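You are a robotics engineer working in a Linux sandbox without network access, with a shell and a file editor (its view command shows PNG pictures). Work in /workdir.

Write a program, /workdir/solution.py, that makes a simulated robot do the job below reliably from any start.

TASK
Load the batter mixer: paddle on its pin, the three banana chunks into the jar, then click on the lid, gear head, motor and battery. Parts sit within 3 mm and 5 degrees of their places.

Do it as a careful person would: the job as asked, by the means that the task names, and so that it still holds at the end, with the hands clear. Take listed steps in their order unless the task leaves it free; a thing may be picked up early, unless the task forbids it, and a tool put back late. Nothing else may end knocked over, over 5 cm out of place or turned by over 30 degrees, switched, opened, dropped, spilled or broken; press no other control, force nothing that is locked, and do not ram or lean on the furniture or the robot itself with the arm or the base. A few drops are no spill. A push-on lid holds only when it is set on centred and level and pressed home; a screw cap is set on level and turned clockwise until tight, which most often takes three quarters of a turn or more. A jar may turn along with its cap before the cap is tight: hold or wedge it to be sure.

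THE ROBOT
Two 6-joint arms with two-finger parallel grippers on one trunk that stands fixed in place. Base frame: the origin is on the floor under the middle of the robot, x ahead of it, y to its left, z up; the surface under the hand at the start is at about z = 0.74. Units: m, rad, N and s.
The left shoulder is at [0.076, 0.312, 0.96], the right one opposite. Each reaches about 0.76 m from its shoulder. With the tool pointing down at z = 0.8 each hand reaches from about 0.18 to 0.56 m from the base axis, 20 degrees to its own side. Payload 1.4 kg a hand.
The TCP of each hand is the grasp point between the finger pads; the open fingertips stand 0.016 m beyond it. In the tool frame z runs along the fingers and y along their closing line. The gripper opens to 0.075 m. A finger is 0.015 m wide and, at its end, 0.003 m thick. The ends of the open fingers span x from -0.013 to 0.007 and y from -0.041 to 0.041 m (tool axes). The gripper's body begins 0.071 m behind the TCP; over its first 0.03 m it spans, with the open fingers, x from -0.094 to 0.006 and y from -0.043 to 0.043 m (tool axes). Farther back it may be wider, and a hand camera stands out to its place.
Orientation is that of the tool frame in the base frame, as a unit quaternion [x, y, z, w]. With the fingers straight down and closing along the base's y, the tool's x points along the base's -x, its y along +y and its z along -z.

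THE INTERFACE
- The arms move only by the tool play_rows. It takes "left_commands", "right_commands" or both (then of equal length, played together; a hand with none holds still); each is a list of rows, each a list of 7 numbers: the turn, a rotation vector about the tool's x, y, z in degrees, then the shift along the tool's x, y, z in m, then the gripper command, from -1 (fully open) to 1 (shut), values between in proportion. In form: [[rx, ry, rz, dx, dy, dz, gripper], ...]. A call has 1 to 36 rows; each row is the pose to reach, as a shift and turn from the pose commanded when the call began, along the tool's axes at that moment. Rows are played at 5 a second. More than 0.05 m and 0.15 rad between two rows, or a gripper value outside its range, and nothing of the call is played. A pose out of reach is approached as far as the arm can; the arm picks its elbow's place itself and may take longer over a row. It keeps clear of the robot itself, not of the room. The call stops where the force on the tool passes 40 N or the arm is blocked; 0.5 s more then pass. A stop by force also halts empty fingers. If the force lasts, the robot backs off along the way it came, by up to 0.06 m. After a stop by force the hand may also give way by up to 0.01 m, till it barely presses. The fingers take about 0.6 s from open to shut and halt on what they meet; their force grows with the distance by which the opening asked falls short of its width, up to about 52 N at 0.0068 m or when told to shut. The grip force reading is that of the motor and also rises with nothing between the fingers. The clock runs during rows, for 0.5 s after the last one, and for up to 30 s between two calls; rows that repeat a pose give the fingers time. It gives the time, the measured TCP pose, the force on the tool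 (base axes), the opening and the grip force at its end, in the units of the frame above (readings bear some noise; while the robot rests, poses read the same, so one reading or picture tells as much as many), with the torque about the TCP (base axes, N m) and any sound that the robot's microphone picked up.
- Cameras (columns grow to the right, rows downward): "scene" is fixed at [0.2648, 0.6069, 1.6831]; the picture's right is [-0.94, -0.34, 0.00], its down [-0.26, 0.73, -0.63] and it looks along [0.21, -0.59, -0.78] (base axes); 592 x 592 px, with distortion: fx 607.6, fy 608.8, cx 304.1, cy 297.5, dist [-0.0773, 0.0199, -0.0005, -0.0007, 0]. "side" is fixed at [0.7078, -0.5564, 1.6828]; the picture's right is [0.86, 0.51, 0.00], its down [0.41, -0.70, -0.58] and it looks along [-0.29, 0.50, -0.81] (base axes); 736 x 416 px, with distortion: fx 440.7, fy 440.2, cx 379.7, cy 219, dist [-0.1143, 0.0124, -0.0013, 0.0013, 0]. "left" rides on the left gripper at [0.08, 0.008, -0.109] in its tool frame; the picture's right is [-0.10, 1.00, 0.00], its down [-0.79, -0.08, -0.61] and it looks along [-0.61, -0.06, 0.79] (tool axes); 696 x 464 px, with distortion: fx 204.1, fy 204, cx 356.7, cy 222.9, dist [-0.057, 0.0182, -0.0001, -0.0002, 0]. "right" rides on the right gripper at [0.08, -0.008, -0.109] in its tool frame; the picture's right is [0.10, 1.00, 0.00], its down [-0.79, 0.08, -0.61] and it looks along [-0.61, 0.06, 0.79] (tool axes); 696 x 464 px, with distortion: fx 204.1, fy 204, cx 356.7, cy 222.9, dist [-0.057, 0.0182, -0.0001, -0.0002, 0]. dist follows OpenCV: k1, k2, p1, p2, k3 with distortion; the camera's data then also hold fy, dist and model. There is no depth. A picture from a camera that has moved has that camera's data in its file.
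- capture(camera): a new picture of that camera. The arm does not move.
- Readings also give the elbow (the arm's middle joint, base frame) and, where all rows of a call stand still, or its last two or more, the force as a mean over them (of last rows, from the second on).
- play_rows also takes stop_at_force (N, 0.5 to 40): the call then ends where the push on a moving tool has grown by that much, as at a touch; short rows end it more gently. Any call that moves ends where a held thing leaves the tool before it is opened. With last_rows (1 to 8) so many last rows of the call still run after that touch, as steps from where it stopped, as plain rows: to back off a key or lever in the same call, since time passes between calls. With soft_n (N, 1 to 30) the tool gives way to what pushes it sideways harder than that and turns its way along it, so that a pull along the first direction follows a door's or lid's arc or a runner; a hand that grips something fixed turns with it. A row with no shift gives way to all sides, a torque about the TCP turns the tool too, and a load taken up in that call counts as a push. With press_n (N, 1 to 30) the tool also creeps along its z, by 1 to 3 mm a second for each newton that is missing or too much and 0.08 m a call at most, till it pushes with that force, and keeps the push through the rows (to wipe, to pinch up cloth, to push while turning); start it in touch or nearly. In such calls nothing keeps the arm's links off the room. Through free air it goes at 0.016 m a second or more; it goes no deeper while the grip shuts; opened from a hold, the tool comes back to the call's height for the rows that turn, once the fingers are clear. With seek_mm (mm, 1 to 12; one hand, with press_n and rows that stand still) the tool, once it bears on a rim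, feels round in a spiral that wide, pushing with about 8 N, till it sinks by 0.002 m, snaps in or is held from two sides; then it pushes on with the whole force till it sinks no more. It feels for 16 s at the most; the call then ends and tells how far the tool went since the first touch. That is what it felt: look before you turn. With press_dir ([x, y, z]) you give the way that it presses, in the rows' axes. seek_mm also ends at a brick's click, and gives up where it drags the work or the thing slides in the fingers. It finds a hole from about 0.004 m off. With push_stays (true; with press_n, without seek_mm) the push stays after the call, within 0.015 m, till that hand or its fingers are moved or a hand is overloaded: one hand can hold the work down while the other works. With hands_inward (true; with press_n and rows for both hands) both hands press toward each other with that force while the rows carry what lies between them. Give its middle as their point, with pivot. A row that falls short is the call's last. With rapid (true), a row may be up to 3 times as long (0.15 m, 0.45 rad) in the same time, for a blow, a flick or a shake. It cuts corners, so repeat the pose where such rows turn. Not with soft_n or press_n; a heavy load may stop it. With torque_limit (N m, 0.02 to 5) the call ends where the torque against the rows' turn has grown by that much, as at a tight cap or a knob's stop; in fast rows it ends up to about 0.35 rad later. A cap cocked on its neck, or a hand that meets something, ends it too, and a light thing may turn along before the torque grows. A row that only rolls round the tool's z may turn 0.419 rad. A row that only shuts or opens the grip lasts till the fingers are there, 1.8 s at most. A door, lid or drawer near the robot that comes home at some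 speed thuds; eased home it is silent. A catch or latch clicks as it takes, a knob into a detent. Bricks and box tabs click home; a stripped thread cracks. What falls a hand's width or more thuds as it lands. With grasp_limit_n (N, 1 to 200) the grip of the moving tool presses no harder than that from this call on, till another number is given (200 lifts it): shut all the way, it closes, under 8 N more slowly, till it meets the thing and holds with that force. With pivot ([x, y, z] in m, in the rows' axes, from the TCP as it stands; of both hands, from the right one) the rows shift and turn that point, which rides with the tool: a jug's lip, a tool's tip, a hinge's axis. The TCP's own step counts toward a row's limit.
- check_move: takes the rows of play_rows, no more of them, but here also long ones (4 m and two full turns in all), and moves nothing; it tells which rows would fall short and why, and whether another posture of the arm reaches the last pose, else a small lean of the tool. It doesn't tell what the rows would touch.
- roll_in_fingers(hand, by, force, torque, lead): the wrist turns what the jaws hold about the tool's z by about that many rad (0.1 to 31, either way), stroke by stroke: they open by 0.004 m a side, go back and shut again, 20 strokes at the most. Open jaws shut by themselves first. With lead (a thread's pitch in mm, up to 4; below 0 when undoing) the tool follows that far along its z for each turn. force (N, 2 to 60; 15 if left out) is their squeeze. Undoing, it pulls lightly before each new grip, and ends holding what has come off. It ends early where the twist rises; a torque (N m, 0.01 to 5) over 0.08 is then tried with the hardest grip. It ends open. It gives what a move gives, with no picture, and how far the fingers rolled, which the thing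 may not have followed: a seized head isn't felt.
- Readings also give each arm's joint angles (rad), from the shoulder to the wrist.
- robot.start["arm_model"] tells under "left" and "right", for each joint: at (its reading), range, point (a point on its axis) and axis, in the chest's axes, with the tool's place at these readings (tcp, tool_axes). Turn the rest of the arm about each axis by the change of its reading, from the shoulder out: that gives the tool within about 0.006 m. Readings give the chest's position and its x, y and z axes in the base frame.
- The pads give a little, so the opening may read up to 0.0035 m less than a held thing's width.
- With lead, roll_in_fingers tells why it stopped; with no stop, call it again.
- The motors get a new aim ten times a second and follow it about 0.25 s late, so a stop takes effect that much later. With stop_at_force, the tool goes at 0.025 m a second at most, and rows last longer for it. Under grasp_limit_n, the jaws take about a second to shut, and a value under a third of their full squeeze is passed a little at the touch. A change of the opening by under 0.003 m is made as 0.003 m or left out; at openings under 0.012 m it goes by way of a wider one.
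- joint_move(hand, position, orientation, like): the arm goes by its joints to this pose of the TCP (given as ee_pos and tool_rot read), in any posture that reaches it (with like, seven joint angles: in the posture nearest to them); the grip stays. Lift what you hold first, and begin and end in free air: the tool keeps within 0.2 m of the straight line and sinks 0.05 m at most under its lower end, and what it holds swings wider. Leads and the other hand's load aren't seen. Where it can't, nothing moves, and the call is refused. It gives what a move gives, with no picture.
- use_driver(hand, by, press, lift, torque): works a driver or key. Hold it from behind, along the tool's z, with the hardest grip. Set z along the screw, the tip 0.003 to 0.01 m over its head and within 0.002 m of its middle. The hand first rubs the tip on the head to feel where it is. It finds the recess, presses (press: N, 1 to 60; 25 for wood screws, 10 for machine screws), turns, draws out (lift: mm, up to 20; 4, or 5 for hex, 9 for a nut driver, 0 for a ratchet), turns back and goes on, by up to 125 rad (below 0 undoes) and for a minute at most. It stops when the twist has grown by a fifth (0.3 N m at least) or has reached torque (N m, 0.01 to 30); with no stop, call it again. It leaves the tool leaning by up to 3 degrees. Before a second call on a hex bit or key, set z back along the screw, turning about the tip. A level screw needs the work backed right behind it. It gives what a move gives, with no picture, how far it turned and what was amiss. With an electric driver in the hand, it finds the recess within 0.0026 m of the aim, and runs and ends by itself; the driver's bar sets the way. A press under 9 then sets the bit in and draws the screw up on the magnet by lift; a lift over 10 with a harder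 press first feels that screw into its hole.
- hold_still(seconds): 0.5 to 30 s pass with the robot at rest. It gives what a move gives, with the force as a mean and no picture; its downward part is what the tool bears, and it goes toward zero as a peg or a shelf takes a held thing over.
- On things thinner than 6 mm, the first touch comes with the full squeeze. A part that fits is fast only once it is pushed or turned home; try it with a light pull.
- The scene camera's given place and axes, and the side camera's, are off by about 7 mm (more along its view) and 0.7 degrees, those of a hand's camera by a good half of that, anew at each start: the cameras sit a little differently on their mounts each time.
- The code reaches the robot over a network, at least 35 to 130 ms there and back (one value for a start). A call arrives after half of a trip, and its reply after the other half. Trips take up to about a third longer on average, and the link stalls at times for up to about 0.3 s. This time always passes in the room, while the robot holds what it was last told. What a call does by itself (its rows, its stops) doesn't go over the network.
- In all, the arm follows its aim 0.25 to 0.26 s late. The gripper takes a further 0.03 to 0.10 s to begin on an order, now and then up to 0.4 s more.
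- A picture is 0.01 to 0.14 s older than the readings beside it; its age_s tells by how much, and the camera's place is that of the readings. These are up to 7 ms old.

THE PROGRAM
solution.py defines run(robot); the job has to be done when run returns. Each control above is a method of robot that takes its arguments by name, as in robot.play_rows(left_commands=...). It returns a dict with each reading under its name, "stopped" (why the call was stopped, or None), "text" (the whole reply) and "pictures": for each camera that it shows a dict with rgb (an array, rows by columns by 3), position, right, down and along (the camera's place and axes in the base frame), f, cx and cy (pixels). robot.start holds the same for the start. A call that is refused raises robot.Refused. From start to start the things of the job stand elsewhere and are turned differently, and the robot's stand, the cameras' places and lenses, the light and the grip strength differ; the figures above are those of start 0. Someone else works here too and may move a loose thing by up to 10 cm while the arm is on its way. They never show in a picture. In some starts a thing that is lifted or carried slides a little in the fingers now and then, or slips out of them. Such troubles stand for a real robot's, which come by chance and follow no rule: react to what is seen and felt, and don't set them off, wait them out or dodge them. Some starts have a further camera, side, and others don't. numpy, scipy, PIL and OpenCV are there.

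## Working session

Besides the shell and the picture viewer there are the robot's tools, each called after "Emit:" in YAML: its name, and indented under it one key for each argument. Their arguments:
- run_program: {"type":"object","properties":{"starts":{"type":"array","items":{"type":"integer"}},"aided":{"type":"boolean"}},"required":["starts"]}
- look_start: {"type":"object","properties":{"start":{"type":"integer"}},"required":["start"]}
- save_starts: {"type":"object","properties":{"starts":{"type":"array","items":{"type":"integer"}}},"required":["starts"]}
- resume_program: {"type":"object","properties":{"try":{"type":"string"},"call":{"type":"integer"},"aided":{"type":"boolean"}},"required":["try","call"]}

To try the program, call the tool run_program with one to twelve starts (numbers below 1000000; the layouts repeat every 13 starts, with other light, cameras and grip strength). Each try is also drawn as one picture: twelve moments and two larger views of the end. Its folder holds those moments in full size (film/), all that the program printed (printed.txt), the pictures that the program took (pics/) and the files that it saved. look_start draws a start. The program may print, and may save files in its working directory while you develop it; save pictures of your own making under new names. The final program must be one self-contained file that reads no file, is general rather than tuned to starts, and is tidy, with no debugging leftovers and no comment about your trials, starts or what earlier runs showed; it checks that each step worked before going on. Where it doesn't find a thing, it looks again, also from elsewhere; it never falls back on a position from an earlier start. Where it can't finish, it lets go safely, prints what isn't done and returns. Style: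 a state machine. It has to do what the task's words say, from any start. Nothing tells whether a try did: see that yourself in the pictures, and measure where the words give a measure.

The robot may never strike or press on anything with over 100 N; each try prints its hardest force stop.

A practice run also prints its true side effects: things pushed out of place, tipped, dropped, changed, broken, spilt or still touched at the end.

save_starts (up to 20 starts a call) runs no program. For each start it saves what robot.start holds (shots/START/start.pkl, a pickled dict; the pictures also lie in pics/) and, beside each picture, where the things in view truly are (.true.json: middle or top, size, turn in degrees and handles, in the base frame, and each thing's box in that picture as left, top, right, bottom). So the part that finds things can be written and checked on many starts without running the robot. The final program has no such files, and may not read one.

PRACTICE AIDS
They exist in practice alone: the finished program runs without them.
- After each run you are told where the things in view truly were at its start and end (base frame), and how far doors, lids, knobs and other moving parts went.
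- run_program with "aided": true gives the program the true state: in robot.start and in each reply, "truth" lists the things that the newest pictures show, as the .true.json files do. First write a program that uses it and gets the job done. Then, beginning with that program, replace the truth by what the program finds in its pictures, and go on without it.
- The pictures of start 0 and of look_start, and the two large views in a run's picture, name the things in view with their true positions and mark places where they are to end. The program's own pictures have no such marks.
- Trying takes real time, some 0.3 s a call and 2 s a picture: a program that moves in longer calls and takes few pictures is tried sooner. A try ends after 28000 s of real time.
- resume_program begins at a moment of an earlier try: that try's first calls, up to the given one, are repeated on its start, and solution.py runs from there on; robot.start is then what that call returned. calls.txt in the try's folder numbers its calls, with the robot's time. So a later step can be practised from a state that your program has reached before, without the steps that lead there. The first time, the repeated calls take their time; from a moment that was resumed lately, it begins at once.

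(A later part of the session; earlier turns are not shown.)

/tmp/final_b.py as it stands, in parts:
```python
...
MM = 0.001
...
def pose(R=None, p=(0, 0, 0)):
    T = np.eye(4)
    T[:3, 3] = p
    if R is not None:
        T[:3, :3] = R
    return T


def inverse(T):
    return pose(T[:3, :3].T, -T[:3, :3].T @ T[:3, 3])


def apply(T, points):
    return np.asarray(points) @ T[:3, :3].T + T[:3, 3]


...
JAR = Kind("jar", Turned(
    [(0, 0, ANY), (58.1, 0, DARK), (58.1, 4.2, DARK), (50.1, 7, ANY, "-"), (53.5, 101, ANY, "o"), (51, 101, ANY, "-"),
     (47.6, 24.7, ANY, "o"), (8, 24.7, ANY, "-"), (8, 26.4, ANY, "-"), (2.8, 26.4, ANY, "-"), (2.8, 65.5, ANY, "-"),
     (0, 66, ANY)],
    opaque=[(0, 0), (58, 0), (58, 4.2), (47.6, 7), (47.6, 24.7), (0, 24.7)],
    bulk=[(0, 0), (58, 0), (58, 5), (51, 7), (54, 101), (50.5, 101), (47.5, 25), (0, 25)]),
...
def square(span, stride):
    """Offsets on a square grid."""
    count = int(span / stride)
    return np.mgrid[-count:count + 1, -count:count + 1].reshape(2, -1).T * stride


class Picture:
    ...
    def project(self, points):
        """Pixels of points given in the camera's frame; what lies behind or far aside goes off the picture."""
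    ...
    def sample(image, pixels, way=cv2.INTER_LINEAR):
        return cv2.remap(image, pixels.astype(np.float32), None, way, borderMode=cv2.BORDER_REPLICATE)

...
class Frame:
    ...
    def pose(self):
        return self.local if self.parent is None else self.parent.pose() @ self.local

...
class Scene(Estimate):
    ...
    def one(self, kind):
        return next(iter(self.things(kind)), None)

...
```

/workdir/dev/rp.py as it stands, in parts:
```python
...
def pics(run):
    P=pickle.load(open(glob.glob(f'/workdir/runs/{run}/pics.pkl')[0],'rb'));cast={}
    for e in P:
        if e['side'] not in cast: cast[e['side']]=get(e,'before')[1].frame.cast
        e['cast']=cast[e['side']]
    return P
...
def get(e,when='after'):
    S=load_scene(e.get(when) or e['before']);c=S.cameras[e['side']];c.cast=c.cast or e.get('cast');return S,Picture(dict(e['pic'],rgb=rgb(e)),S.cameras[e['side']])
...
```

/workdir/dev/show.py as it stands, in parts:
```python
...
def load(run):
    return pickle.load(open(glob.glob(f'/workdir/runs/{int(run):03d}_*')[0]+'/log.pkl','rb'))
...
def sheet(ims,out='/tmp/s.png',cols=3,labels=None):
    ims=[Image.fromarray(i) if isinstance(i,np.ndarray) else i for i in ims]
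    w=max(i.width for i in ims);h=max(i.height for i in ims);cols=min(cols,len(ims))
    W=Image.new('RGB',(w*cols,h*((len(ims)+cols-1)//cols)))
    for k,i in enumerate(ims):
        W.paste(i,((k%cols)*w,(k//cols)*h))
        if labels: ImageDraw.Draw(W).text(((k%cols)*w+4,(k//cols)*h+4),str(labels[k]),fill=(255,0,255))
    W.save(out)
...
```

Emit:
run_program:
  starts: [6099,6100,6114,6128,6142,6156,6170,6184,6198,6212,6226,6240]

```text
start 6099: the program ran to its end; ended at 485 s after 312 calls; force stops 0; side effects: none; picture: runs/047_start6099/film.png
truly, at the start (base frame, m): mixer jar middle [0.567, -0.097, 0.804], turned 83.0 degrees; mixing paddle middle [0.494, 0.166, 0.8], turned -14.0 degrees; banana chunk middle [0.491, 0.322, 0.772], turned -89.0 degrees; banana chunk middle [0.487, 0.263, 0.772], turned -39.0 degrees; banana chunk middle [0.541, 0.289, 0.772], turned 11.0 degrees; splash lid middle [0.591, -0.313, 0.771], turned -175.0 degrees; gear head middle [0.448, -0.267, 0.776], turned 14.0 degrees; motor unit middle [0.574, 0.101, 0.777], turned 130.0 degrees; battery pack middle [0.57, -0.439, 0.772], turned -109.0 degrees; banana saucer middle [0.507, 0.292, 0.76], turned -89.0 degrees
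truly, at the end (base frame, m): mixer jar middle [0.567, -0.097, 0.804], turned 83.0 degrees; mixing paddle middle [0.566, -0.097, 0.827], turned -20.0 degrees; banana chunk middle [0.574, -0.123, 0.794], turned -43.0 degrees; banana chunk middle [0.544, -0.087, 0.802], turned -62.0 degrees; banana chunk middle [0.572, -0.069, 0.793], turned -24.0 degrees; splash lid middle [0.591, -0.313, 0.771], turned -175.0 degrees; gear head middle [0.448, -0.267, 0.776], turned 14.0 degrees; motor unit middle [0.571, 0.099, 0.777], turned -143.0 degrees; battery pack middle [0.57, -0.439, 0.772], turned -109.0 degrees; banana saucer middle [0.507, 0.292, 0.76], turned -89.0 degrees; mixer board middle [0.528, -0.033, 0.762], turned -89.0 degrees
Setback: no way to take up the banana chunk
Setback: no way to take up the banana chunk
Setback: the banana chunk is not between the fingers
Setback: the left arm fell short
Setback: the banana chunk is not between the fingers
Setback: the banana chunk is not between the fingers
Setback: the left arm fell short
Setback: no way to take up the banana chunk
Setback: no way to take up the banana chunk
Not done: banana chunk, lid, gear head, motor, battery

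start 6100: the program ran to its end; ended at 558 s after 407 calls; force stops 0; side effects: none; picture: runs/047_start6100/film.png
truly, at the start (base frame, m): mixer jar middle [0.505, 0.12, 0.804], turned -42.0 degrees; mixing paddle middle [0.486, 0.298, 0.8], turned -14.0 degrees; banana chunk middle [0.484, 0.454, 0.772], turned -89.0 degrees; banana chunk middle [0.48, 0.395, 0.772], turned -39.0 degrees; banana chunk middle [0.533, 0.421, 0.772], turned 11.0 degrees; splash lid middle [0.467, -0.186, 0.771], turned -89.0 degrees; gear head middle [0.586, -0.147, 0.776], turned 66.0 degrees; motor unit middle [0.532, -0.067, 0.777], turned -89.0 degrees; battery pack middle [0.581, -0.345, 0.767], turned 107.0 degrees; banana saucer middle [0.499, 0.423, 0.76], turned -89.0 degrees
truly, at the end (base frame, m): mixer jar middle [0.506, 0.12, 0.804], turned -42.0 degrees; mixing paddle middle [0.506, 0.12, 0.827], turned -60.0 degrees; banana chunk middle [0.535, 0.108, 0.793], turned -139.0 degrees; banana chunk middle [0.476, 0.133, 0.793], turned -90.0 degrees; banana chunk middle [0.495, 0.09, 0.793], turned -15.0 degrees; splash lid middle [0.506, 0.12, 0.864], turned -52.0 degrees; gear head middle [0.506, 0.12, 0.888], turned 67.0 degrees; motor unit middle [0.506, 0.12, 0.942], turned 163.0 degrees; battery pack middle [0.506, 0.12, 0.994], turned -166.0 degrees; banana saucer middle [0.499, 0.424, 0.76], turned -89.0 degrees; mixer board middle [0.519, 0.099, 0.762], turned -89.0 degrees
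Setback: the right arm stopped in row 6 (right hand): the held thing left the tool; the commanded pose is now the measured one
The mixer is loaded and put together.

start 6114: the program ran to its end; ended at 536 s after 405 calls; force stops 0; side effects: none; picture: runs/047_start6114/film.png
truly, at the start (base frame, m): mixer jar middle [0.566, -0.007, 0.804], turned -28.0 degrees; mixing paddle middle [0.487, 0.202, 0.8], turned -15.0 degrees; banana chunk middle [0.487, 0.358, 0.772], turned -90.0 degrees; banana chunk middle [0.482, 0.299, 0.772], turned -40.0 degrees; banana chunk middle [0.536, 0.324, 0.772], turned 10.0 degrees; splash lid middle [0.446, -0.173, 0.771], turned -13.0 degrees; gear head middle [0.443, -0.394, 0.776], turned -90.0 degrees; motor unit middle [0.623, -0.178, 0.777], turned 139.0 degrees; battery pack middle [0.61, -0.37, 0.772], turned -1.0 degrees; mixer board middle [0.518, 0.002, 0.762], turned -90.0 degrees; banana saucer middle [0.502, 0.327, 0.76], turned -90.0 degrees
truly, at the end (base frame, m): mixer jar middle [0.565, -0.007, 0.804], turned -28.0 degrees; mixing paddle middle [0.566, -0.007, 0.827], turned -41.0 degrees; banana chunk middle [0.541, -0.019, 0.794], turned 151.0 degrees; banana chunk middle [0.587, 0.01, 0.794], turned -23.0 degrees; banana chunk middle [0.561, 0.022, 0.799], turned -158.0 degrees; splash lid middle [0.565, -0.007, 0.864], turned 10.0 degrees; gear head middle [0.565, -0.007, 0.888], turned -48.0 degrees; motor unit middle [0.565, -0.007, 0.942], turned 14.0 degrees; battery pack middle [0.565, -0.007, 0.994], turned 41.0 degrees; banana saucer middle [0.502, 0.327, 0.76], turned -90.0 degrees; mixer board middle [0.518, 0.002, 0.762], turned -90.0 degrees
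The mixer is loaded and put together.

start 6128: the program ran to its end; ended at 700 s after 516 calls; force stops 0; side effects: none; picture: runs/047_start6128/film.png
truly, at the start (base frame, m): mixer jar middle [0.52, 0.028, 0.804], turned -35.0 degrees; mixing paddle middle [0.49, 0.2, 0.8], turned -15.0 degrees; banana chunk middle [0.49, 0.356, 0.772], turned -90.0 degrees; banana chunk middle [0.485, 0.297, 0.772], turned -40.0 degrees; banana chunk middle [0.539, 0.322, 0.772], turned 10.0 degrees; splash lid middle [0.531, -0.277, 0.771], turned -79.0 degrees; gear head middle [0.444, -0.447, 0.771], turned -136.0 degrees; motor unit middle [0.614, -0.125, 0.777], turned 159.0 degrees; battery pack middle [0.568, -0.386, 0.772], turned -177.0 degrees; mixer board middle [0.52, 0.0, 0.762], turned -90.0 degrees; banana saucer middle [0.505, 0.325, 0.76], turned -90.0 degrees
truly, at the end (base frame, m): mixer jar middle [0.521, 0.029, 0.804], turned -35.0 degrees; mixing paddle middle [0.521, 0.029, 0.827], turned -34.0 degrees; banana chunk middle [0.528, 0.002, 0.798], turned -144.0 degrees; banana chunk middle [0.493, 0.03, 0.798], turned -67.0 degrees; banana chunk middle [0.549, 0.026, 0.799], turned 100.0 degrees; splash lid middle [0.521, 0.029, 0.864], turned -40.0 degrees; gear head middle [0.521, 0.029, 0.888], turned -32.0 degrees; motor unit middle [0.521, 0.029, 0.942], turned -125.0 degrees; battery pack middle [0.521, 0.029, 0.994], turned -129.0 degrees; banana saucer middle [0.505, 0.325, 0.76], turned -90.0 degrees; mixer board middle [0.52, 0.0, 0.762], turned -90.0 degrees
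Setback: the left arm stopped in row 7 (left hand): the held thing left the tool; the commanded pose is now the measured one
Setback: the right arm stopped in row 8 (right hand): the held thing left the tool; the commanded pose is now the measured one
The mixer is loaded and put together.

start 6142: the program ran to its end; ended at 675 s after 471 calls; force stops 0; side effects: none; picture: runs/047_start6142/film.png
truly, at the start (base frame, m): mixer jar middle [0.528, 0.062, 0.804], turned -162.0 degrees; mixing paddle middle [0.54, 0.25, 0.8], turned -15.0 degrees; banana chunk middle [0.54, 0.406, 0.772], turned -90.0 degrees; banana chunk middle [0.535, 0.347, 0.772], turned -40.0 degrees; banana chunk middle [0.589, 0.372, 0.772], turned 10.0 degrees; splash lid middle [0.571, -0.191, 0.771], turned -69.0 degrees; gear head middle [0.495, -0.346, 0.776], turned -90.0 degrees; motor unit middle [0.665, 0.045, 0.777], turned 9.0 degrees; battery pack middle [0.571, -0.351, 0.772], turned -1.0 degrees; banana saucer middle [0.555, 0.375, 0.76], turned -90.0 degrees; mixer board middle [0.57, 0.05, 0.762], turned -90.0 degrees
truly, at the end (base frame, m): mixer jar middle [0.498, 0.032, 0.804], turned -162.0 degrees; mixing paddle middle [0.498, 0.032, 0.827], turned -80.0 degrees; banana chunk middle [0.477, 0.014, 0.794], turned -88.0 degrees; banana chunk middle [0.473, 0.045, 0.793], turned -88.0 degrees; banana chunk middle [0.521, 0.014, 0.793], turned -59.0 degrees; splash lid middle [0.498, 0.032, 0.864], turned -40.0 degrees; gear head middle [0.498, 0.032, 0.888], turned -49.0 degrees; motor unit middle [0.498, 0.032, 0.942], turned -178.0 degrees; battery pack middle [0.498, 0.032, 0.994], turned 30.0 degrees; banana saucer middle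 [0.555, 0.375, 0.76], turned -90.0 degrees; mixer board middle [0.57, 0.05, 0.762], turned -90.0 degrees
Setback: the right arm stopped in row 1 (right hand): the held thing left the tool; the commanded pose is now the measured one
The mixer is loaded and put together.

start 6156: the program ran to its end; ended at 582 s after 420 calls; force stops 0; side effects: none; picture: runs/047_start6156/film.png
truly, at the start (base frame, m): mixer jar middle [0.546, 0.055, 0.804], turned 118.0 degrees; mixing paddle middle [0.48, 0.26, 0.8], turned -12.0 degrees; banana chunk middle [0.473, 0.415, 0.772], turned -87.0 degrees; banana chunk middle [0.471, 0.356, 0.772], turned -37.0 degrees; banana chunk middle [0.524, 0.384, 0.772], turned 13.0 degrees; splash lid middle [0.477, -0.225, 0.771], turned -87.0 degrees; gear head middle [0.494, -0.353, 0.776], turned -44.0 degrees; motor unit middle [0.589, -0.079, 0.777], turned 133.0 degrees; battery pack middle [0.611, -0.174, 0.772], turned -55.0 degrees; mixer board middle [0.519, 0.061, 0.762], turned -87.0 degrees; banana saucer middle [0.489, 0.385, 0.76], turned -87.0 degrees
truly, at the end (base frame, m): mixer jar middle [0.546, 0.056, 0.804], turned 118.0 degrees; mixing paddle middle [0.546, 0.055, 0.827], turned -64.0 degrees; banana chunk middle [0.575, 0.044, 0.797], turned -103.0 degrees; banana chunk middle [0.527, 0.039, 0.794], turned -158.0 degrees; banana chunk middle [0.562, 0.071, 0.794], turned -55.0 degrees; splash lid middle [0.546, 0.056, 0.864], turned -66.0 degrees; gear head middle [0.546, 0.056, 0.888], turned -3.0 degrees; motor unit middle [0.546, 0.056, 0.942], turned 177.0 degrees; battery pack middle [0.546, 0.056, 0.994], turned -34.0 degrees; banana saucer middle [0.49, 0.385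, 0.76], turned -87.0 degrees; mixer board middle [0.519, 0.061, 0.762], turned -87.0 degrees
The mixer is loaded and put together.

start 6170: the program ran to its end; ended at 618 s after 463 calls; force stops 0; side effects: none; picture: runs/047_start6170/film.png
truly, at the start (base frame, m): mixer jar middle [0.497, -0.138, 0.804], turned 178.0 degrees; mixing paddle middle [0.49, 0.1, 0.8], turned -15.0 degrees; banana chunk middle [0.49, 0.256, 0.772], turned -90.0 degrees; banana chunk middle [0.485, 0.197, 0.772], turned -40.0 degrees; banana chunk middle [0.539, 0.222, 0.772], turned 10.0 degrees; splash lid middle [0.465, -0.384, 0.771], turned -90.0 degrees; gear head middle [0.435, -0.548, 0.77], turned -140.0 degrees; motor unit middle [0.621, -0.1, 0.777], turned 78.0 degrees; battery pack middle [0.637, -0.389, 0.772], turned -40.0 degrees; mixer board middle [0.52, -0.1, 0.762], turned -90.0 degrees; banana saucer middle [0.505, 0.225, 0.76], turned -90.0 degrees
truly, at the end (base frame, m): mixer jar middle [0.498, -0.138, 0.804], turned 178.0 degrees; mixing paddle middle [0.497, -0.137, 0.827], turned -38.0 degrees; banana chunk middle [0.525, -0.131, 0.793], turned -160.0 degrees; banana chunk middle [0.479, -0.123, 0.802], turned -64.0 degrees; banana chunk middle [0.503, -0.165, 0.794], turned -123.0 degrees; splash lid middle [0.498, -0.138, 0.864], turned -57.0 degrees; gear head middle [0.498, -0.138, 0.888], turned -45.0 degrees; motor unit middle [0.498, -0.138, 0.942], turned 120.0 degrees; battery pack middle [0.498, -0.138, 0.994], turned -21.0 degrees; banana saucer middle [0.505, 0.225, 0.76], turned -90.0 degrees; mixer board middle [0.52, -0.1, 0.762], turned -90.0 degrees
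Setback: the banana chunk is not between the fingers
The mixer is loaded and put together.

start 6184: the program ran to its end; ended at 528 s after 390 calls; force stops 0; side effects: none; picture: runs/047_start6184/film.png
truly, at the start (base frame, m): mixer jar middle [0.506, -0.036, 0.804], turned -117.0 degrees; mixing paddle middle [0.485, 0.147, 0.8], turned -16.0 degrees; banana chunk middle [0.489, 0.303, 0.772], turned -91.0 degrees; banana chunk middle [0.483, 0.245, 0.772], turned -41.0 degrees; banana chunk middle [0.537, 0.268, 0.772], turned 9.0 degrees; splash lid middle [0.448, -0.336, 0.771], turned -91.0 degrees; gear head middle [0.607, -0.423, 0.776], turned -174.0 degrees; motor unit middle [0.502, -0.162, 0.777], turned -155.0 degrees; battery pack middle [0.565, -0.313, 0.772], turned -133.0 degrees; banana saucer middle [0.503, 0.272, 0.76], turned -91.0 degrees
truly, at the end (base frame, m): mixer jar middle [0.506, -0.036, 0.804], turned -117.0 degrees; mixing paddle middle [0.505, -0.036, 0.827], turned -45.0 degrees; banana chunk middle [0.537, -0.039, 0.798], turned -126.0 degrees; banana chunk middle [0.479, -0.042, 0.794], turned -42.0 degrees; banana chunk middle [0.506, -0.067, 0.794], turned 136.0 degrees; splash lid middle [0.506, -0.036, 0.864], turned -75.0 degrees; gear head middle [0.506, -0.036, 0.888], turned -135.0 degrees; motor unit middle [0.506, -0.036, 0.942], turned 7.0 degrees; battery pack middle [0.506, -0.036, 0.994], turned -101.0 degrees; banana saucer middle [0.503, 0.272, 0.76], turned -91.0 degrees; mixer board middle [0.51, -0.053, 0.762], turned -91.0 degrees
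The mixer is loaded and put together.

start 6198: the program ran to its end; ended at 723 s after 586 calls; force stops 0; side effects: none; picture: runs/047_start6198/film.png
truly, at the start (base frame, m): mixer jar middle [0.557, 0.056, 0.804], turned 25.0 degrees; mixing paddle middle [0.532, 0.197, 0.8], turned -17.0 degrees; banana chunk middle [0.537, 0.353, 0.772], turned -92.0 degrees; banana chunk middle [0.53, 0.294, 0.772], turned -42.0 degrees; banana chunk middle [0.585, 0.317, 0.772], turned 8.0 degrees; splash lid middle [0.507, -0.304, 0.771], turned 26.0 degrees; gear head middle [0.65, -0.362, 0.776], turned -29.0 degrees; motor unit middle [0.531, -0.16, 0.777], turned -166.0 degrees; battery pack middle [0.527, -0.473, 0.763], turned -54.0 degrees; banana saucer middle [0.551, 0.321, 0.76], turned -92.0 degrees
truly, at the end (base frame, m): mixer jar middle [0.56, 0.055, 0.804], turned 26.0 degrees; mixing paddle middle [0.56, 0.056, 0.827], turned -66.0 degrees; banana chunk middle [0.593, 0.052, 0.793], turned 70.0 degrees; banana chunk middle [0.53, 0.063, 0.793], turned -78.0 degrees; banana chunk middle [0.572, 0.078, 0.798], turned -8.0 degrees; splash lid middle [0.56, 0.055, 0.864], turned 56.0 degrees; gear head middle [0.56, 0.055, 0.888], turned 2.0 degrees; motor unit middle [0.56, 0.055, 0.942], turned 106.0 degrees; battery pack middle [0.56, 0.055, 0.994], turned -173.0 degrees; banana saucer middle [0.551, 0.321, 0.76], turned -92.0 degrees; mixer board middle [0.555, -0.004, 0.762], turned -92.0 degrees
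The mixer is loaded and put together.

start 6212: the program ran to its end; ended at 555 s after 406 calls; force stops 0; side effects: none; picture: runs/047_start6212/film.png
truly, at the start (base frame, m): mixer jar middle [0.582, -0.118, 0.804], turned -120.0 degrees; mixing paddle middle [0.484, 0.118, 0.8], turned -12.0 degrees; banana chunk middle [0.477, 0.274, 0.772], turned -87.0 degrees; banana chunk middle [0.474, 0.215, 0.772], turned -37.0 degrees; banana chunk middle [0.527, 0.243, 0.772], turned 13.0 degrees; splash lid middle [0.473, -0.284, 0.771], turned 92.0 degrees; gear head middle [0.578, -0.389, 0.776], turned -176.0 degrees; motor unit middle [0.574, -0.259, 0.777], turned -141.0 degrees; battery pack middle [0.467, -0.404, 0.772], turned 94.0 degrees; banana saucer middle [0.493, 0.244, 0.76], turned -87.0 degrees
truly, at the end (base frame, m): mixer jar middle [0.583, -0.118, 0.804], turned -120.0 degrees; mixing paddle middle [0.582, -0.118, 0.827], turned -35.0 degrees; banana chunk middle [0.585, -0.143, 0.798], turned -114.0 degrees; banana chunk middle [0.562, -0.105, 0.802], turned -71.0 degrees; banana chunk middle [0.599, -0.101, 0.793], turned 69.0 degrees; splash lid middle [0.583, -0.118, 0.864], turned 114.0 degrees; gear head middle [0.583, -0.118, 0.888], turned -132.0 degrees; motor unit middle [0.583, -0.118, 0.942], turned 150.0 degrees; battery pack middle [0.583, -0.118, 0.994], turned 125.0 degrees; banana saucer middle [0.493, 0.244, 0.76], turned -87.0 degrees; mixer board middle [0.523, -0.08, 0.762], turned -87.0 degrees
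The mixer is loaded and put together.

start 6226: the program ran to its end; ended at 530 s after 368 calls; force stops 0; side effects: none; picture: runs/047_start6226/film.png
truly, at the start (base frame, m): mixer jar middle [0.54, 0.091, 0.804], turned -46.0 degrees; mixing paddle middle [0.484, 0.254, 0.8], turned -16.0 degrees; banana chunk middle [0.486, 0.41, 0.772], turned -91.0 degrees; banana chunk middle [0.48, 0.351, 0.772], turned -41.0 degrees; banana chunk middle [0.534, 0.376, 0.772], turned 9.0 degrees; splash lid middle [0.431, -0.26, 0.771], turned -171.0 degrees; gear head middle [0.567, -0.223, 0.776], turned -138.0 degrees; motor unit middle [0.597, -0.125, 0.777], turned -47.0 degrees; battery pack middle [0.539, -0.365, 0.772], turned -174.0 degrees; mixer board middle [0.511, 0.054, 0.762], turned -91.0 degrees; banana saucer middle [0.5, 0.379, 0.76], turned -91.0 degrees
truly, at the end (base frame, m): mixer jar middle [0.54, 0.092, 0.804], turned -46.0 degrees; mixing paddle middle [0.54, 0.092, 0.827], turned -68.0 degrees; banana chunk middle [0.57, 0.08, 0.793], turned -142.0 degrees; banana chunk middle [0.516, 0.102, 0.798], turned -93.0 degrees; banana chunk middle [0.552, 0.122, 0.793], turned 57.0 degrees; splash lid middle [0.54, 0.092, 0.864], turned -140.0 degrees; gear head middle [0.54, 0.092, 0.888], turned -110.0 degrees; motor unit middle [0.54, 0.092, 0.942], turned -150.0 degrees; battery pack middle [0.54, 0.092, 0.994], turned -154.0 degrees; banana saucer middle [0.501, 0.379, 0.76], turned -91.0 degrees; mixer board middle [0.511, 0.054, 0.762], turned -91.0 degrees; mixer leaflet middle [0.773, 0.102, 0.873], turned -87.0 degrees
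The mixer is loaded and put together.

start 6240: the program ran to its end; ended at 586 s after 426 calls; force stops 0; side effects: none; picture: runs/047_start6240/film.png
truly, at the start (base frame, m): mixer jar middle [0.564, 0.035, 0.804], turned 48.0 degrees; mixing paddle middle [0.529, 0.207, 0.8], turned -15.0 degrees; banana chunk middle [0.528, 0.363, 0.772], turned -90.0 degrees; banana chunk middle [0.524, 0.304, 0.772], turned -40.0 degrees; banana chunk middle [0.578, 0.33, 0.772], turned 10.0 degrees; splash lid middle [0.508, -0.277, 0.771], turned -90.0 degrees; gear head middle [0.497, -0.394, 0.776], turned -120.0 degrees; motor unit middle [0.679, -0.1, 0.777], turned 9.0 degrees; battery pack middle [0.504, -0.121, 0.772], turned -42.0 degrees; banana saucer middle [0.544, 0.332, 0.76], turned -90.0 degrees
truly, at the end (base frame, m): mixer jar middle [0.564, 0.035, 0.804], turned 48.0 degrees; mixing paddle middle [0.564, 0.035, 0.827], turned -8.0 degrees; banana chunk middle [0.551, 0.06, 0.794], turned -40.0 degrees; banana chunk middle [0.587, 0.054, 0.794], turned -37.0 degrees; banana chunk middle [0.538, 0.015, 0.793], turned -39.0 degrees; splash lid middle [0.564, 0.035, 0.864], turned -58.0 degrees; gear head middle [0.564, 0.035, 0.888], turned -71.0 degrees; motor unit middle [0.564, 0.035, 0.942], turned -174.0 degrees; battery pack middle [0.564, 0.035, 0.994], turned -31.0 degrees; banana saucer middle [0.544, 0.332, 0.76], turned -90.0 degrees; mixer board middle [0.561, 0.008, 0.762], turned -90.0 degrees
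The mixer is loaded and put together.
```

View /workdir/runs/047_start6099/film.png

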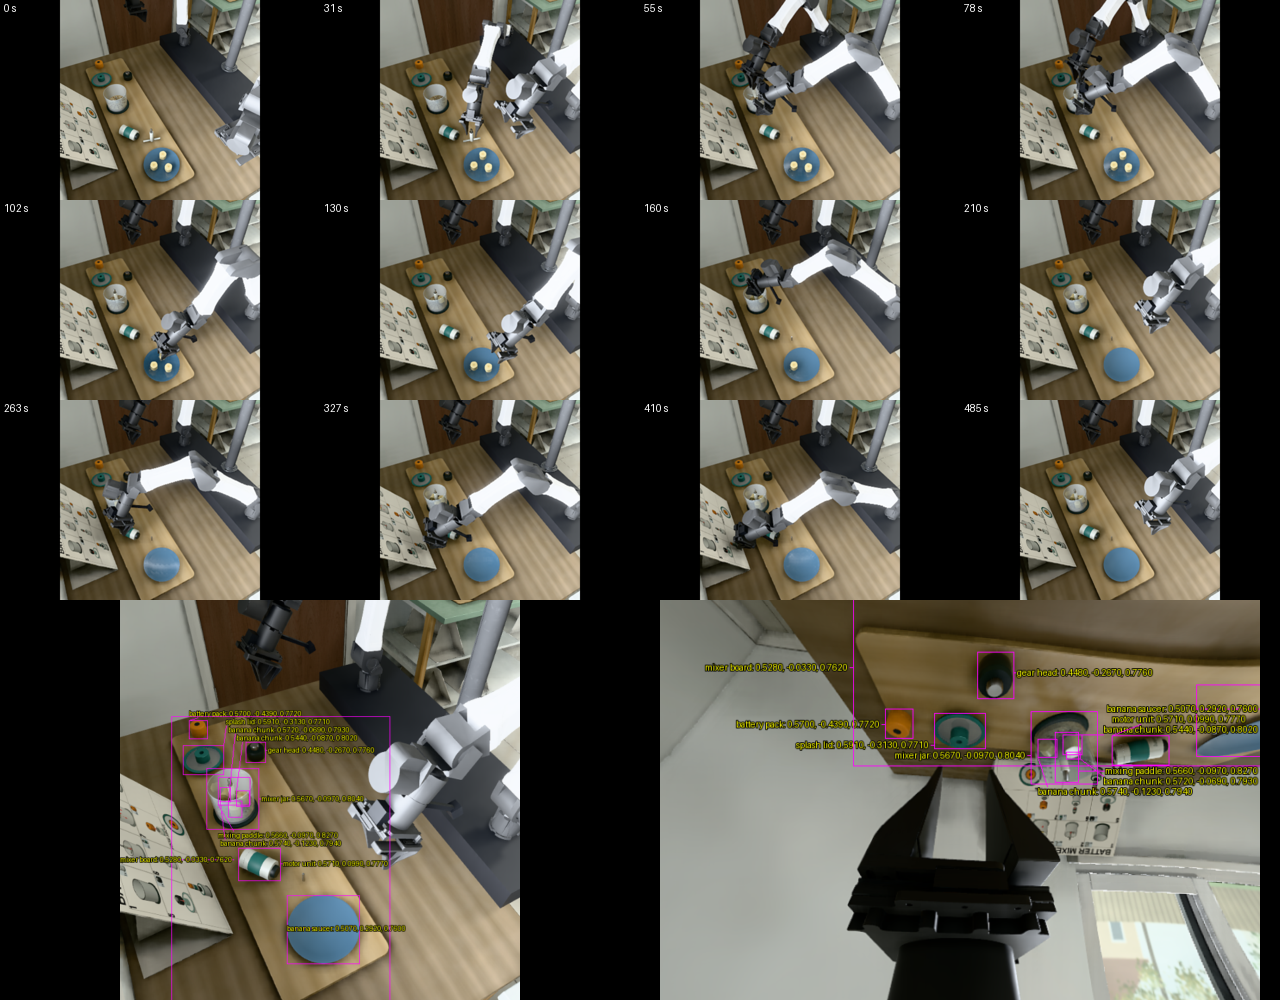

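```bash
cd /workdir/runs/047_start6099; ls pics | grep png | tr '\n' ' '; echo; awk '{printf "%s:%s:%s ", $1,$2,substr($4,1,1)}' calls.txt; cat /workdir/dev/show.py
```

```text
000_left.png 000_right.png 000_scene.png 000_side.png 006_left.png 007_right.png 011_right.png 018_right.png 024_right.png 028_right.png 031_right.png 032_left.png 041_right.png 042_left.png 048_right.png 049_left.png 052_right.png 053_left.png 059_right.png 060_left.png 064_right.png 065_left.png 069_right.png 070_left.png 074_left.png 075_right.png 079_left.png 082_left.png 087_left.png 099_left.png 102_left.png 103_right.png 111_right.png 115_left.png 120_left.png 129_left.png 132_left.png 133_right.png 141_right.png 144_left.png 149_left.png 155_left.png 158_left.png 159_right.png 166_right.png 169_left.png 170_right.png 172_left.png 177_right.png 182_left.png 185_left.png 186_right.png 190_left.png 194_left.png 195_right.png 196_left.png 200_left.png 203_left.png 213_left.png 216_left.png 217_right.png 220_left.png 224_left.png 227_left.png 229_left.png 231_left.png 233_left.png 243_left.png 244_right.png 248_left.png 253_left.png 257_left.png 261_left.png 262_right.png 265_left.png 267_left.png 271_left.png 274_left.png 278_left.png 279_right.png 282_left.png 284_left.png 286_left.png 288_left.png 321_left.png 322_right.png 324_left.png 325_right.png 326_left.png 327_right.png 330_left.png 334_right.png 337_left.png 340_right.png 344_left.png 347_right.png 351_left.png 
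1:0.8:j 2:3.4:p 3:4.1:j 4:6.9:p 5:6.9:c 6:7.0:c 7:16.8:p 8:21.0:p 9:21.0:c 10:25.6:p 11:26.6:p 12:27.6:p 13:28.5:p 14:29.5:p 15:29.5:c 16:31.4:p 17:32.3:p 18:33.3:p 19:34.2:p 20:34.2:c 21:35.4:p 22:37.5:p 23:37.6:c 24:44.1:p 25:44.1:c 26:44.2:c 27:45.7:p 28:49.1:p 29:50.5:p 30:51.4:p 31:52.4:p 32:54.9:p 33:55.0:c 34:55.1:c 35:57.3:p 36:58.2:p 37:59.2:p 38:60.2:p 39:60.2:c 40:60.3:c 41:62.3:p 42:63.3:p 43:63.3:c 44:63.4:c 45:64.8:p 46:65.8:p 47:69.3:p 48:70.2:p 49:70.3:c 50:70.4:c 51:72.7:p 52:74.4:p 53:74.5:c 54:74.6:c 55:75.9:p 56:78.1:p 57:78.1:c 58:78.2:c 59:82.0:p 60:84.8:p 61:84.9:c 62:85.2:c 63:87.1:p 64:90.0:p 65:90.1:c 66:93.8:p 67:94.7:p 68:94.7:c 69:95.8:p 70:96.8:p 71:97.7:p 72:97.8:c 73:98.6:p 74:99.6:p 75:100.8:p 76:101.6:p 77:102.5:p 78:103.3:p 79:104.6:p 80:105.3:p 81:107.3:p 82:107.3:c 83:114.5:p 84:114.5:c 85:114.6:c 86:116.9:p 87:118.9:p 88:119.8:p 89:120.8:p 90:121.8:p 91:124.4:p 92:124.5:c 93:125.8:p 94:130.3:p 95:130.4:c 96:134.1:p 97:135.1:p 98:136.0:p 99:137.0:p 100:137.0:c 101:138.2:p 102:138.9:p 103:139.9:p 104:140.7:j 105:141.4:p 106:142.2:p 107:144.2:p 108:144.2:c 109:151.7:p 110:151.8:c 111:151.9:c 112:155.0:p 113:156.0:p 114:157.7:p 115:158.7:p 116:159.7:p 117:162.1:p 118:162.1:c 119:163.4:p 120:168.0:p 121:168.0:c 122:171.3:p 123:172.3:p 124:173.2:p 125:173.3:c 126:174.3:p 127:175.3:p 128:176.6:p 129:177.3:p 130:179.1:p 131:179.1:c 132:185.5:p 133:185.6:c 134:185.7:c 135:187.8:p 136:188.7:p 137:190.7:p 138:191.6:p 139:192.8:p 140:195.2:p 141:195.2:c 142:199.3:p 143:199.3:c 144:200.8:c 145:204.9:p 146:205.0:c 147:209.0:p 148:209.8:j 149:212.1:p 150:212.2:c 151:220.8:p 152:222.2:p 153:224.7:p 154:224.8:c 155:229.4:p 156:231.9:p 157:232.0:c 158:232.1:c 159:237.0:p 160:240.2:p 161:240.3:c 162:249.7:p 163:252.9:p 164:252.9:c 165:253.0:c 166:256.6:c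 167:259.8:p 168:263.4:p 169:263.5:c 170:265.3:p 171:267.5:p 172:267.5:c 173:271.0:p 174:272.0:p 175:272.9:p 176:273.9:p 177:274.8:p 178:275.8:p 179:276.7:p 180:277.7:p 181:277.7:c 182:280.8:p 183:284.2:p 184:284.2:c 185:284.4:c 186:287.3:p 187:290.7:p 188:290.8:c 189:292.9:p 190:295.1:p 191:295.1:c 192:297.5:p 193:299.4:p 194:299.5:c 195:304.2:p 196:304.3:c 197:306.4:p 198:306.4:c 199:308.1:p 200:308.1:c 201:309.2:p 202:310.2:p 203:311.4:p 204:312.2:p 205:313.8:p 206:314.6:j 207:317.7:p 208:321.1:p 209:321.1:c 210:321.2:c 211:324.1:p 212:327.5:p 213:327.5:c 214:331.8:p 215:332.8:p 216:333.7:p 217:334.7:p 218:334.7:c 219:337.4:p 220:338.4:p 221:339.4:p 222:339.4:c 223:343.5:p 224:346.9:p 225:346.9:c 226:347.1:c 227:349.1:p 228:352.5:p 229:352.5:c 230:356.9:p 231:356.9:c 232:359.8:p 233:360.8:p 234:361.7:p 235:361.8:c 236:363.6:p 237:364.5:p 238:364.6:c 239:368.6:p 240:372.0:p 241:372.1:c 242:372.2:c 243:374.4:p 244:377.8:p 245:377.9:c 246:382.2:p 247:382.3:c 248:384.4:p 249:384.4:c 250:386.3:p 251:386.4:c 252:387.5:p 253:388.7:p 254:390.0:p 255:390.8:p 256:391.7:p 257:392.5:p 258:393.7:p 259:394.5:p 260:395.4:p 261:396.2:p 262:397.5:p 263:398.2:p 264:399.2:p 265:400.4:p 266:401.2:p 267:401.9:p 268:402.9:p 269:403.9:p 270:405.1:p 271:405.9:p 272:406.6:p 273:407.9:p 274:409.1:p 275:409.9:p 276:410.9:h 277:412.0:h 278:413.8:p 279:414.5:j 280:418.5:p 281:422.0:p 282:422.0:c 283:422.1:c 284:424.7:p 285:424.7:c 286:424.8:c 287:428.1:c 288:429.6:c 289:433.9:p 290:434.0:c 291:437.9:p 292:438.6:j 293:441.0:p 294:441.0:c 295:445.1:p 296:447.2:p 297:447.3:c 298:451.0:p 299:453.2:p 300:453.2:c 301:457.1:p 302:459.7:p 303:459.8:c 304:464.1:p 305:466.7:p 306:466.7:c 307:471.5:p 308:472.3:p 309:475.9:p 310:475.9:c 311:481.2:p 312:484.8:p import sys,pickle,glob
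from PIL import Image,ImageDraw
import numpy as np
def load(run):
    return pickle.load(open(glob.glob(f'/workdir/runs/{int(run):03d}_*')[0]+'/log.pkl','rb'))
def caps(run): return [e for e in load(run) if e['kind']=='cap']
def sheet(ims,out='/tmp/s.png',cols=3,labels=None):
    ims=[Image.fromarray(i) if isinstance(i,np.ndarray) else i for i in ims]
    w=max(i.width for i in ims);h=max(i.height for i in ims);cols=min(cols,len(ims))
    W=Image.new('RGB',(w*cols,h*((len(ims)+cols-1)//cols)))
    for k,i in enumerate(ims):
        W.paste(i,((k%cols)*w,(k//cols)*h))
        if labels: ImageDraw.Draw(W).text(((k%cols)*w+4,(k//cols)*h+4),str(labels[k]),fill=(255,0,255))
    W.save(out)
if __name__=='__main__':
    c=caps(sys.argv[1]);idx=eval(sys.argv[2]);
    crop=eval(sys.argv[3]) if len(sys.argv)>3 else None;sc=float(sys.argv[4]) if len(sys.argv)>4 else 1
    cols=int(sys.argv[5]) if len(sys.argv)>5 else 3
    ims=[]
    for i in idx:
        im=Image.fromarray(c[i]['r']['pictures'][c[i]['cam']]['rgb'])
        if crop: im=im.crop(crop)
        ims.append(im.resize((int(im.width*sc),int(im.height*sc)),Image.BICUBIC))
    sheet(ims,cols=cols,labels=[f"{i} {c[i]['tag']}" for i in idx])
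```

```bash
cd /workdir/dev; python3 - <<'E'
import cv2,numpy as np
from show import sheet
d='/workdir/runs/047_start6099/pics/';ims=[];lab=[]
for n in ('103_right','111_right','133_right','141_right','159_right','166_right'):
    im=cv2.imread(d+n+'.png')[::-1,::-1,::-1];ims.append(cv2.resize(np.ascontiguousarray(im[230:420,140:400]),None,fx=2.6,fy=2.6,interpolation=cv2.INTER_CUBIC));lab.append(n)
sheet(ims,cols=2,labels=lab)
E
grep -h contents ../runs/04[246]_*/log.txt | sed 's/.*\[\(.*\)\].*/\1/' | awk -F, '{print $2}' | sort -n | head -40 | tr '\n' ' '
```

```text
 0.065  0.077  0.083  0.087  0.103  0.111  0.128  0.148  0.152  0.156  0.162  0.168  0.178  0.183  0.195  0.195  0.204  0.206  0.218  0.23  0.24  0.243  0.255  0.256  0.258  0.267  0.27  0.276  0.279  0.282  0.284  0.286  0.294  0.3  0.311  0.311  0.311  0.312  0.312  0.318 
```

View /tmp/s.png

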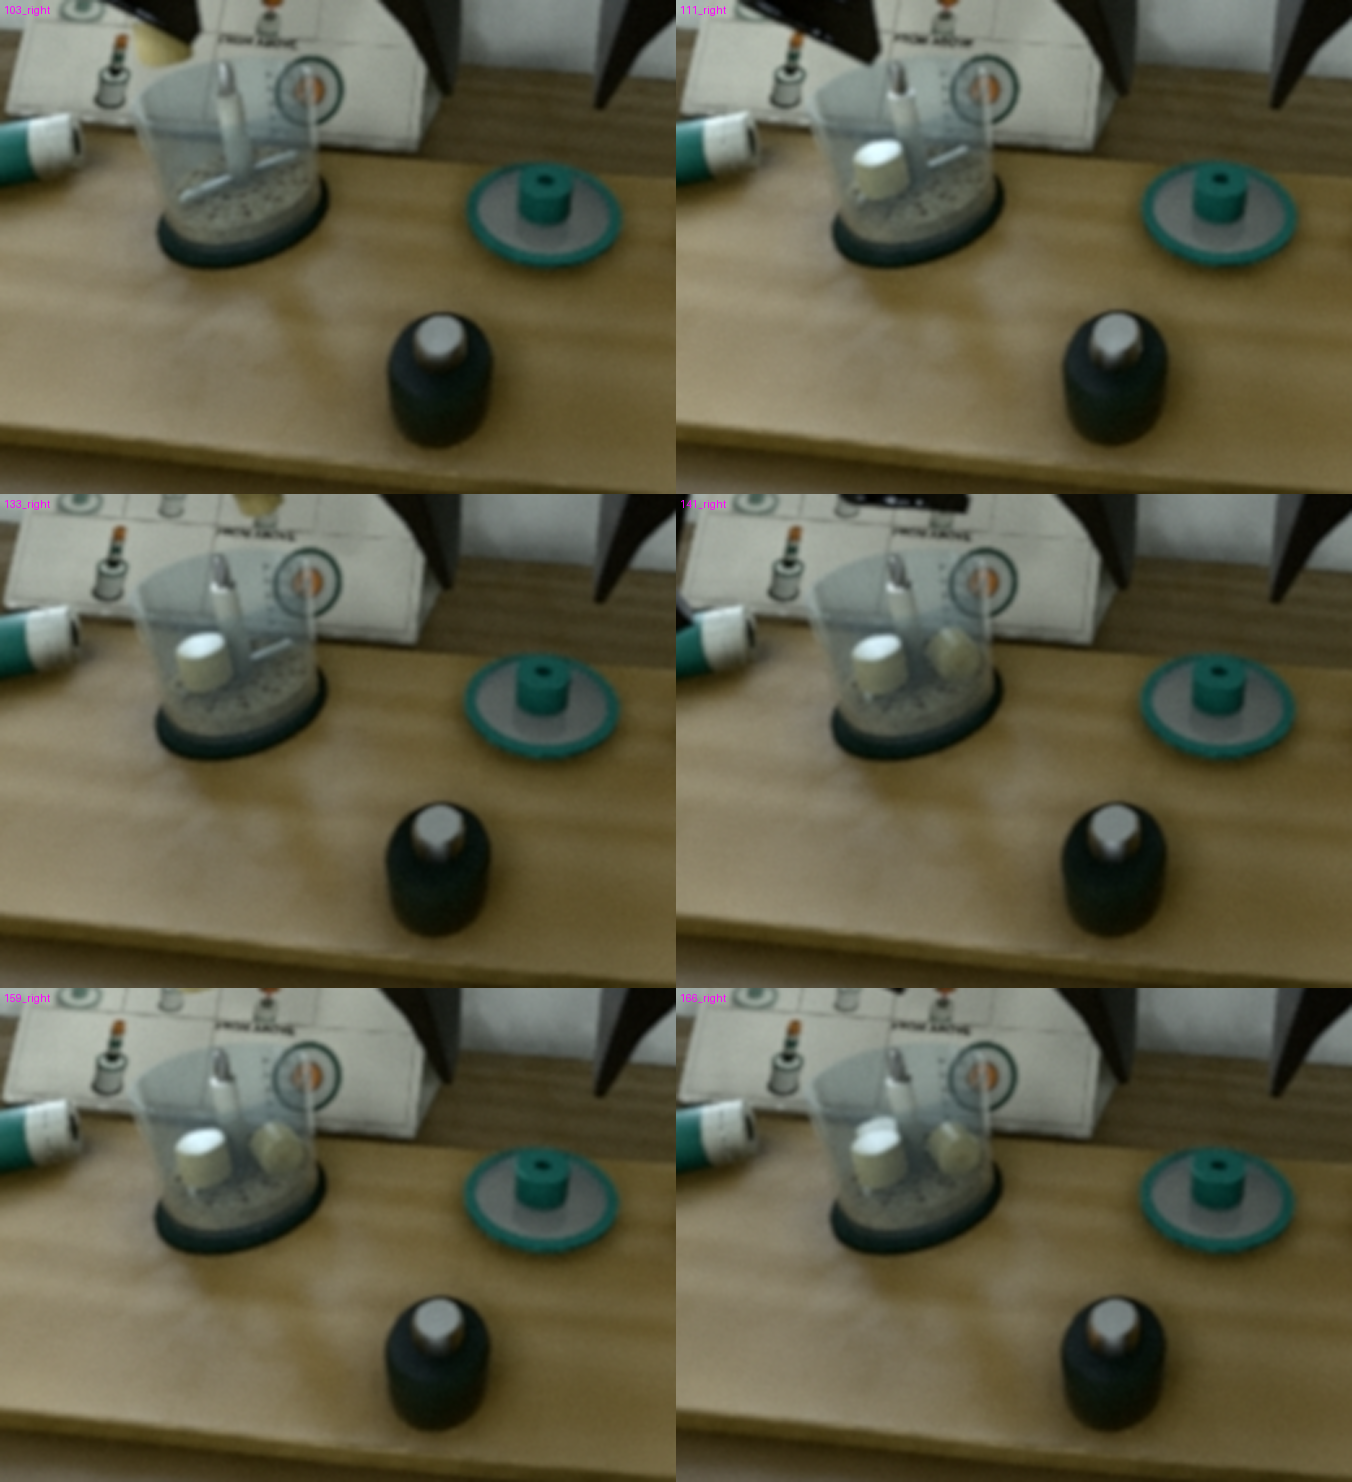

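```bash
cd /workdir/dev; cat > dp.py <<'E'
from rp import *
cv2.setNumThreads(1)
G=np.array([(x,y) for x,y in square(46*MM,3*MM) if np.hypot(x,y)<46*MM]);Z=(34,42,50,58)
PTS=np.array([[(*g,z*MM) for g in G] for z in Z])
def cont(e):
    S,p=get(e);u=p.project(apply(inverse(p.frame.pose())@S.one(JAR).pose(),PTS));return np.log(p.sample(p.smooth,u)+6),u
out=[]
for f in sorted(glob.glob('/workdir/runs/0[34][0-9]_*/pics.pkl')):
    run=f.split('/')[3]
    if run<'034': continue
    P=pics(run);D=[i for i,e in enumerate(P) if e['state']=='drop'];last=None
    for i in D:
        if i>=2 and i-1 in D and i-2 in D and P[i]['side']==P[i-1]['side']!=P[i-2]['side'] and P[i]['n']>P[i-1]['n']+1:
            try: a,b=cont(P[i-1]),cont(P[i])
            except Exception: continue
            out.append((run,i,1,b[0]-a[0]))
            if last and last[0]==P[i]['side'] and abs(last[1][1]-a[1]).max()<1.5: out.append((run,i,0,a[0]-last[1][0]))
            last=P[i]['side'],b
pickle.dump(out,open('/tmp/dp.pkl','wb'));print(len(out))
E
OMP_NUM_THREADS=1 timeout 570 python3 dp.py; cat > dp2.py <<'E'
import pickle,numpy as np
D=pickle.load(open('/tmp/dp.pkl','rb'));np.set_printoptions(precision=3,suppress=True,linewidth=190)
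for name,lay in (('42',[1]),('42,50',[1,2]),('34-50',[0,1,2]),('34-58',[0,1,2,3])):
  for t in (.1,.15,.2):
    r={0:[],1:[]}
    for run,i,pos,c in D:
        c=c[lay][...,:2].mean(axis=-1).ravel();r[pos].append(np.mean(abs(c-np.median(c))>t))
    print(name,t,'pos',len(r[1]),np.sort(r[1])[:6],'neg',len(r[0]),np.percentile(r[0],[25,50,75,90]))
E
python3 dp2.py
```

```text
324
42 0.1 pos 201 [0.055 0.065 0.077 0.084 0.088 0.091] neg 123 [0.007 0.028 0.058 0.097]
42 0.15 pos 201 [0.029 0.039 0.04  0.043 0.048 0.052] neg 123 [0.    0.003 0.011 0.029]
42 0.2 pos 201 [0.008 0.013 0.02  0.023 0.024 0.024] neg 123 [0.    0.    0.002 0.008]
42,50 0.1 pos 201 [0.061 0.068 0.097 0.098 0.099 0.099] neg 123 [0.006 0.021 0.051 0.08 ]
42,50 0.15 pos 201 [0.03  0.042 0.043 0.045 0.049 0.049] neg 123 [0.    0.002 0.011 0.023]
42,50 0.2 pos 201 [0.011 0.013 0.016 0.019 0.021 0.023] neg 123 [0.    0.    0.002 0.008]
34-50 0.1 pos 201 [0.053 0.061 0.089 0.093 0.097 0.098] neg 123 [0.007 0.026 0.058 0.103]
34-50 0.15 pos 201 [0.028 0.035 0.037 0.043 0.05  0.051] neg 123 [0.    0.002 0.011 0.026]
34-50 0.2 pos 201 [0.008 0.014 0.018 0.022 0.023 0.023] neg 123 [0.    0.    0.002 0.009]
34-58 0.1 pos 201 [0.057 0.064 0.092 0.092 0.094 0.096] neg 123 [0.007 0.022 0.052 0.087]
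34-58 0.15 pos 201 [0.026 0.037 0.038 0.044 0.047 0.052] neg 123 [0.    0.002 0.01  0.023]
34-58 0.2 pos 201 [0.009 0.012 0.016 0.018 0.021 0.021] neg 123 [0.    0.    0.002 0.008]
```

```bash
cd /workdir/dev; python3 - <<'E'
import cv2,numpy as np
from show import sheet
d='/workdir/runs/047_start6099/pics/';ims=[];lab=[]
for n in ('182_left','203_left','213_left','233_left','257_left','288_left'):
    im=cv2.imread(d+n+'.png')[::-1,::-1,::-1];ims.append(np.ascontiguousarray(im[60:420,90:590]));lab.append(n)
sheet(ims,cols=3,labels=lab)
E
```

```text
(no output)
```

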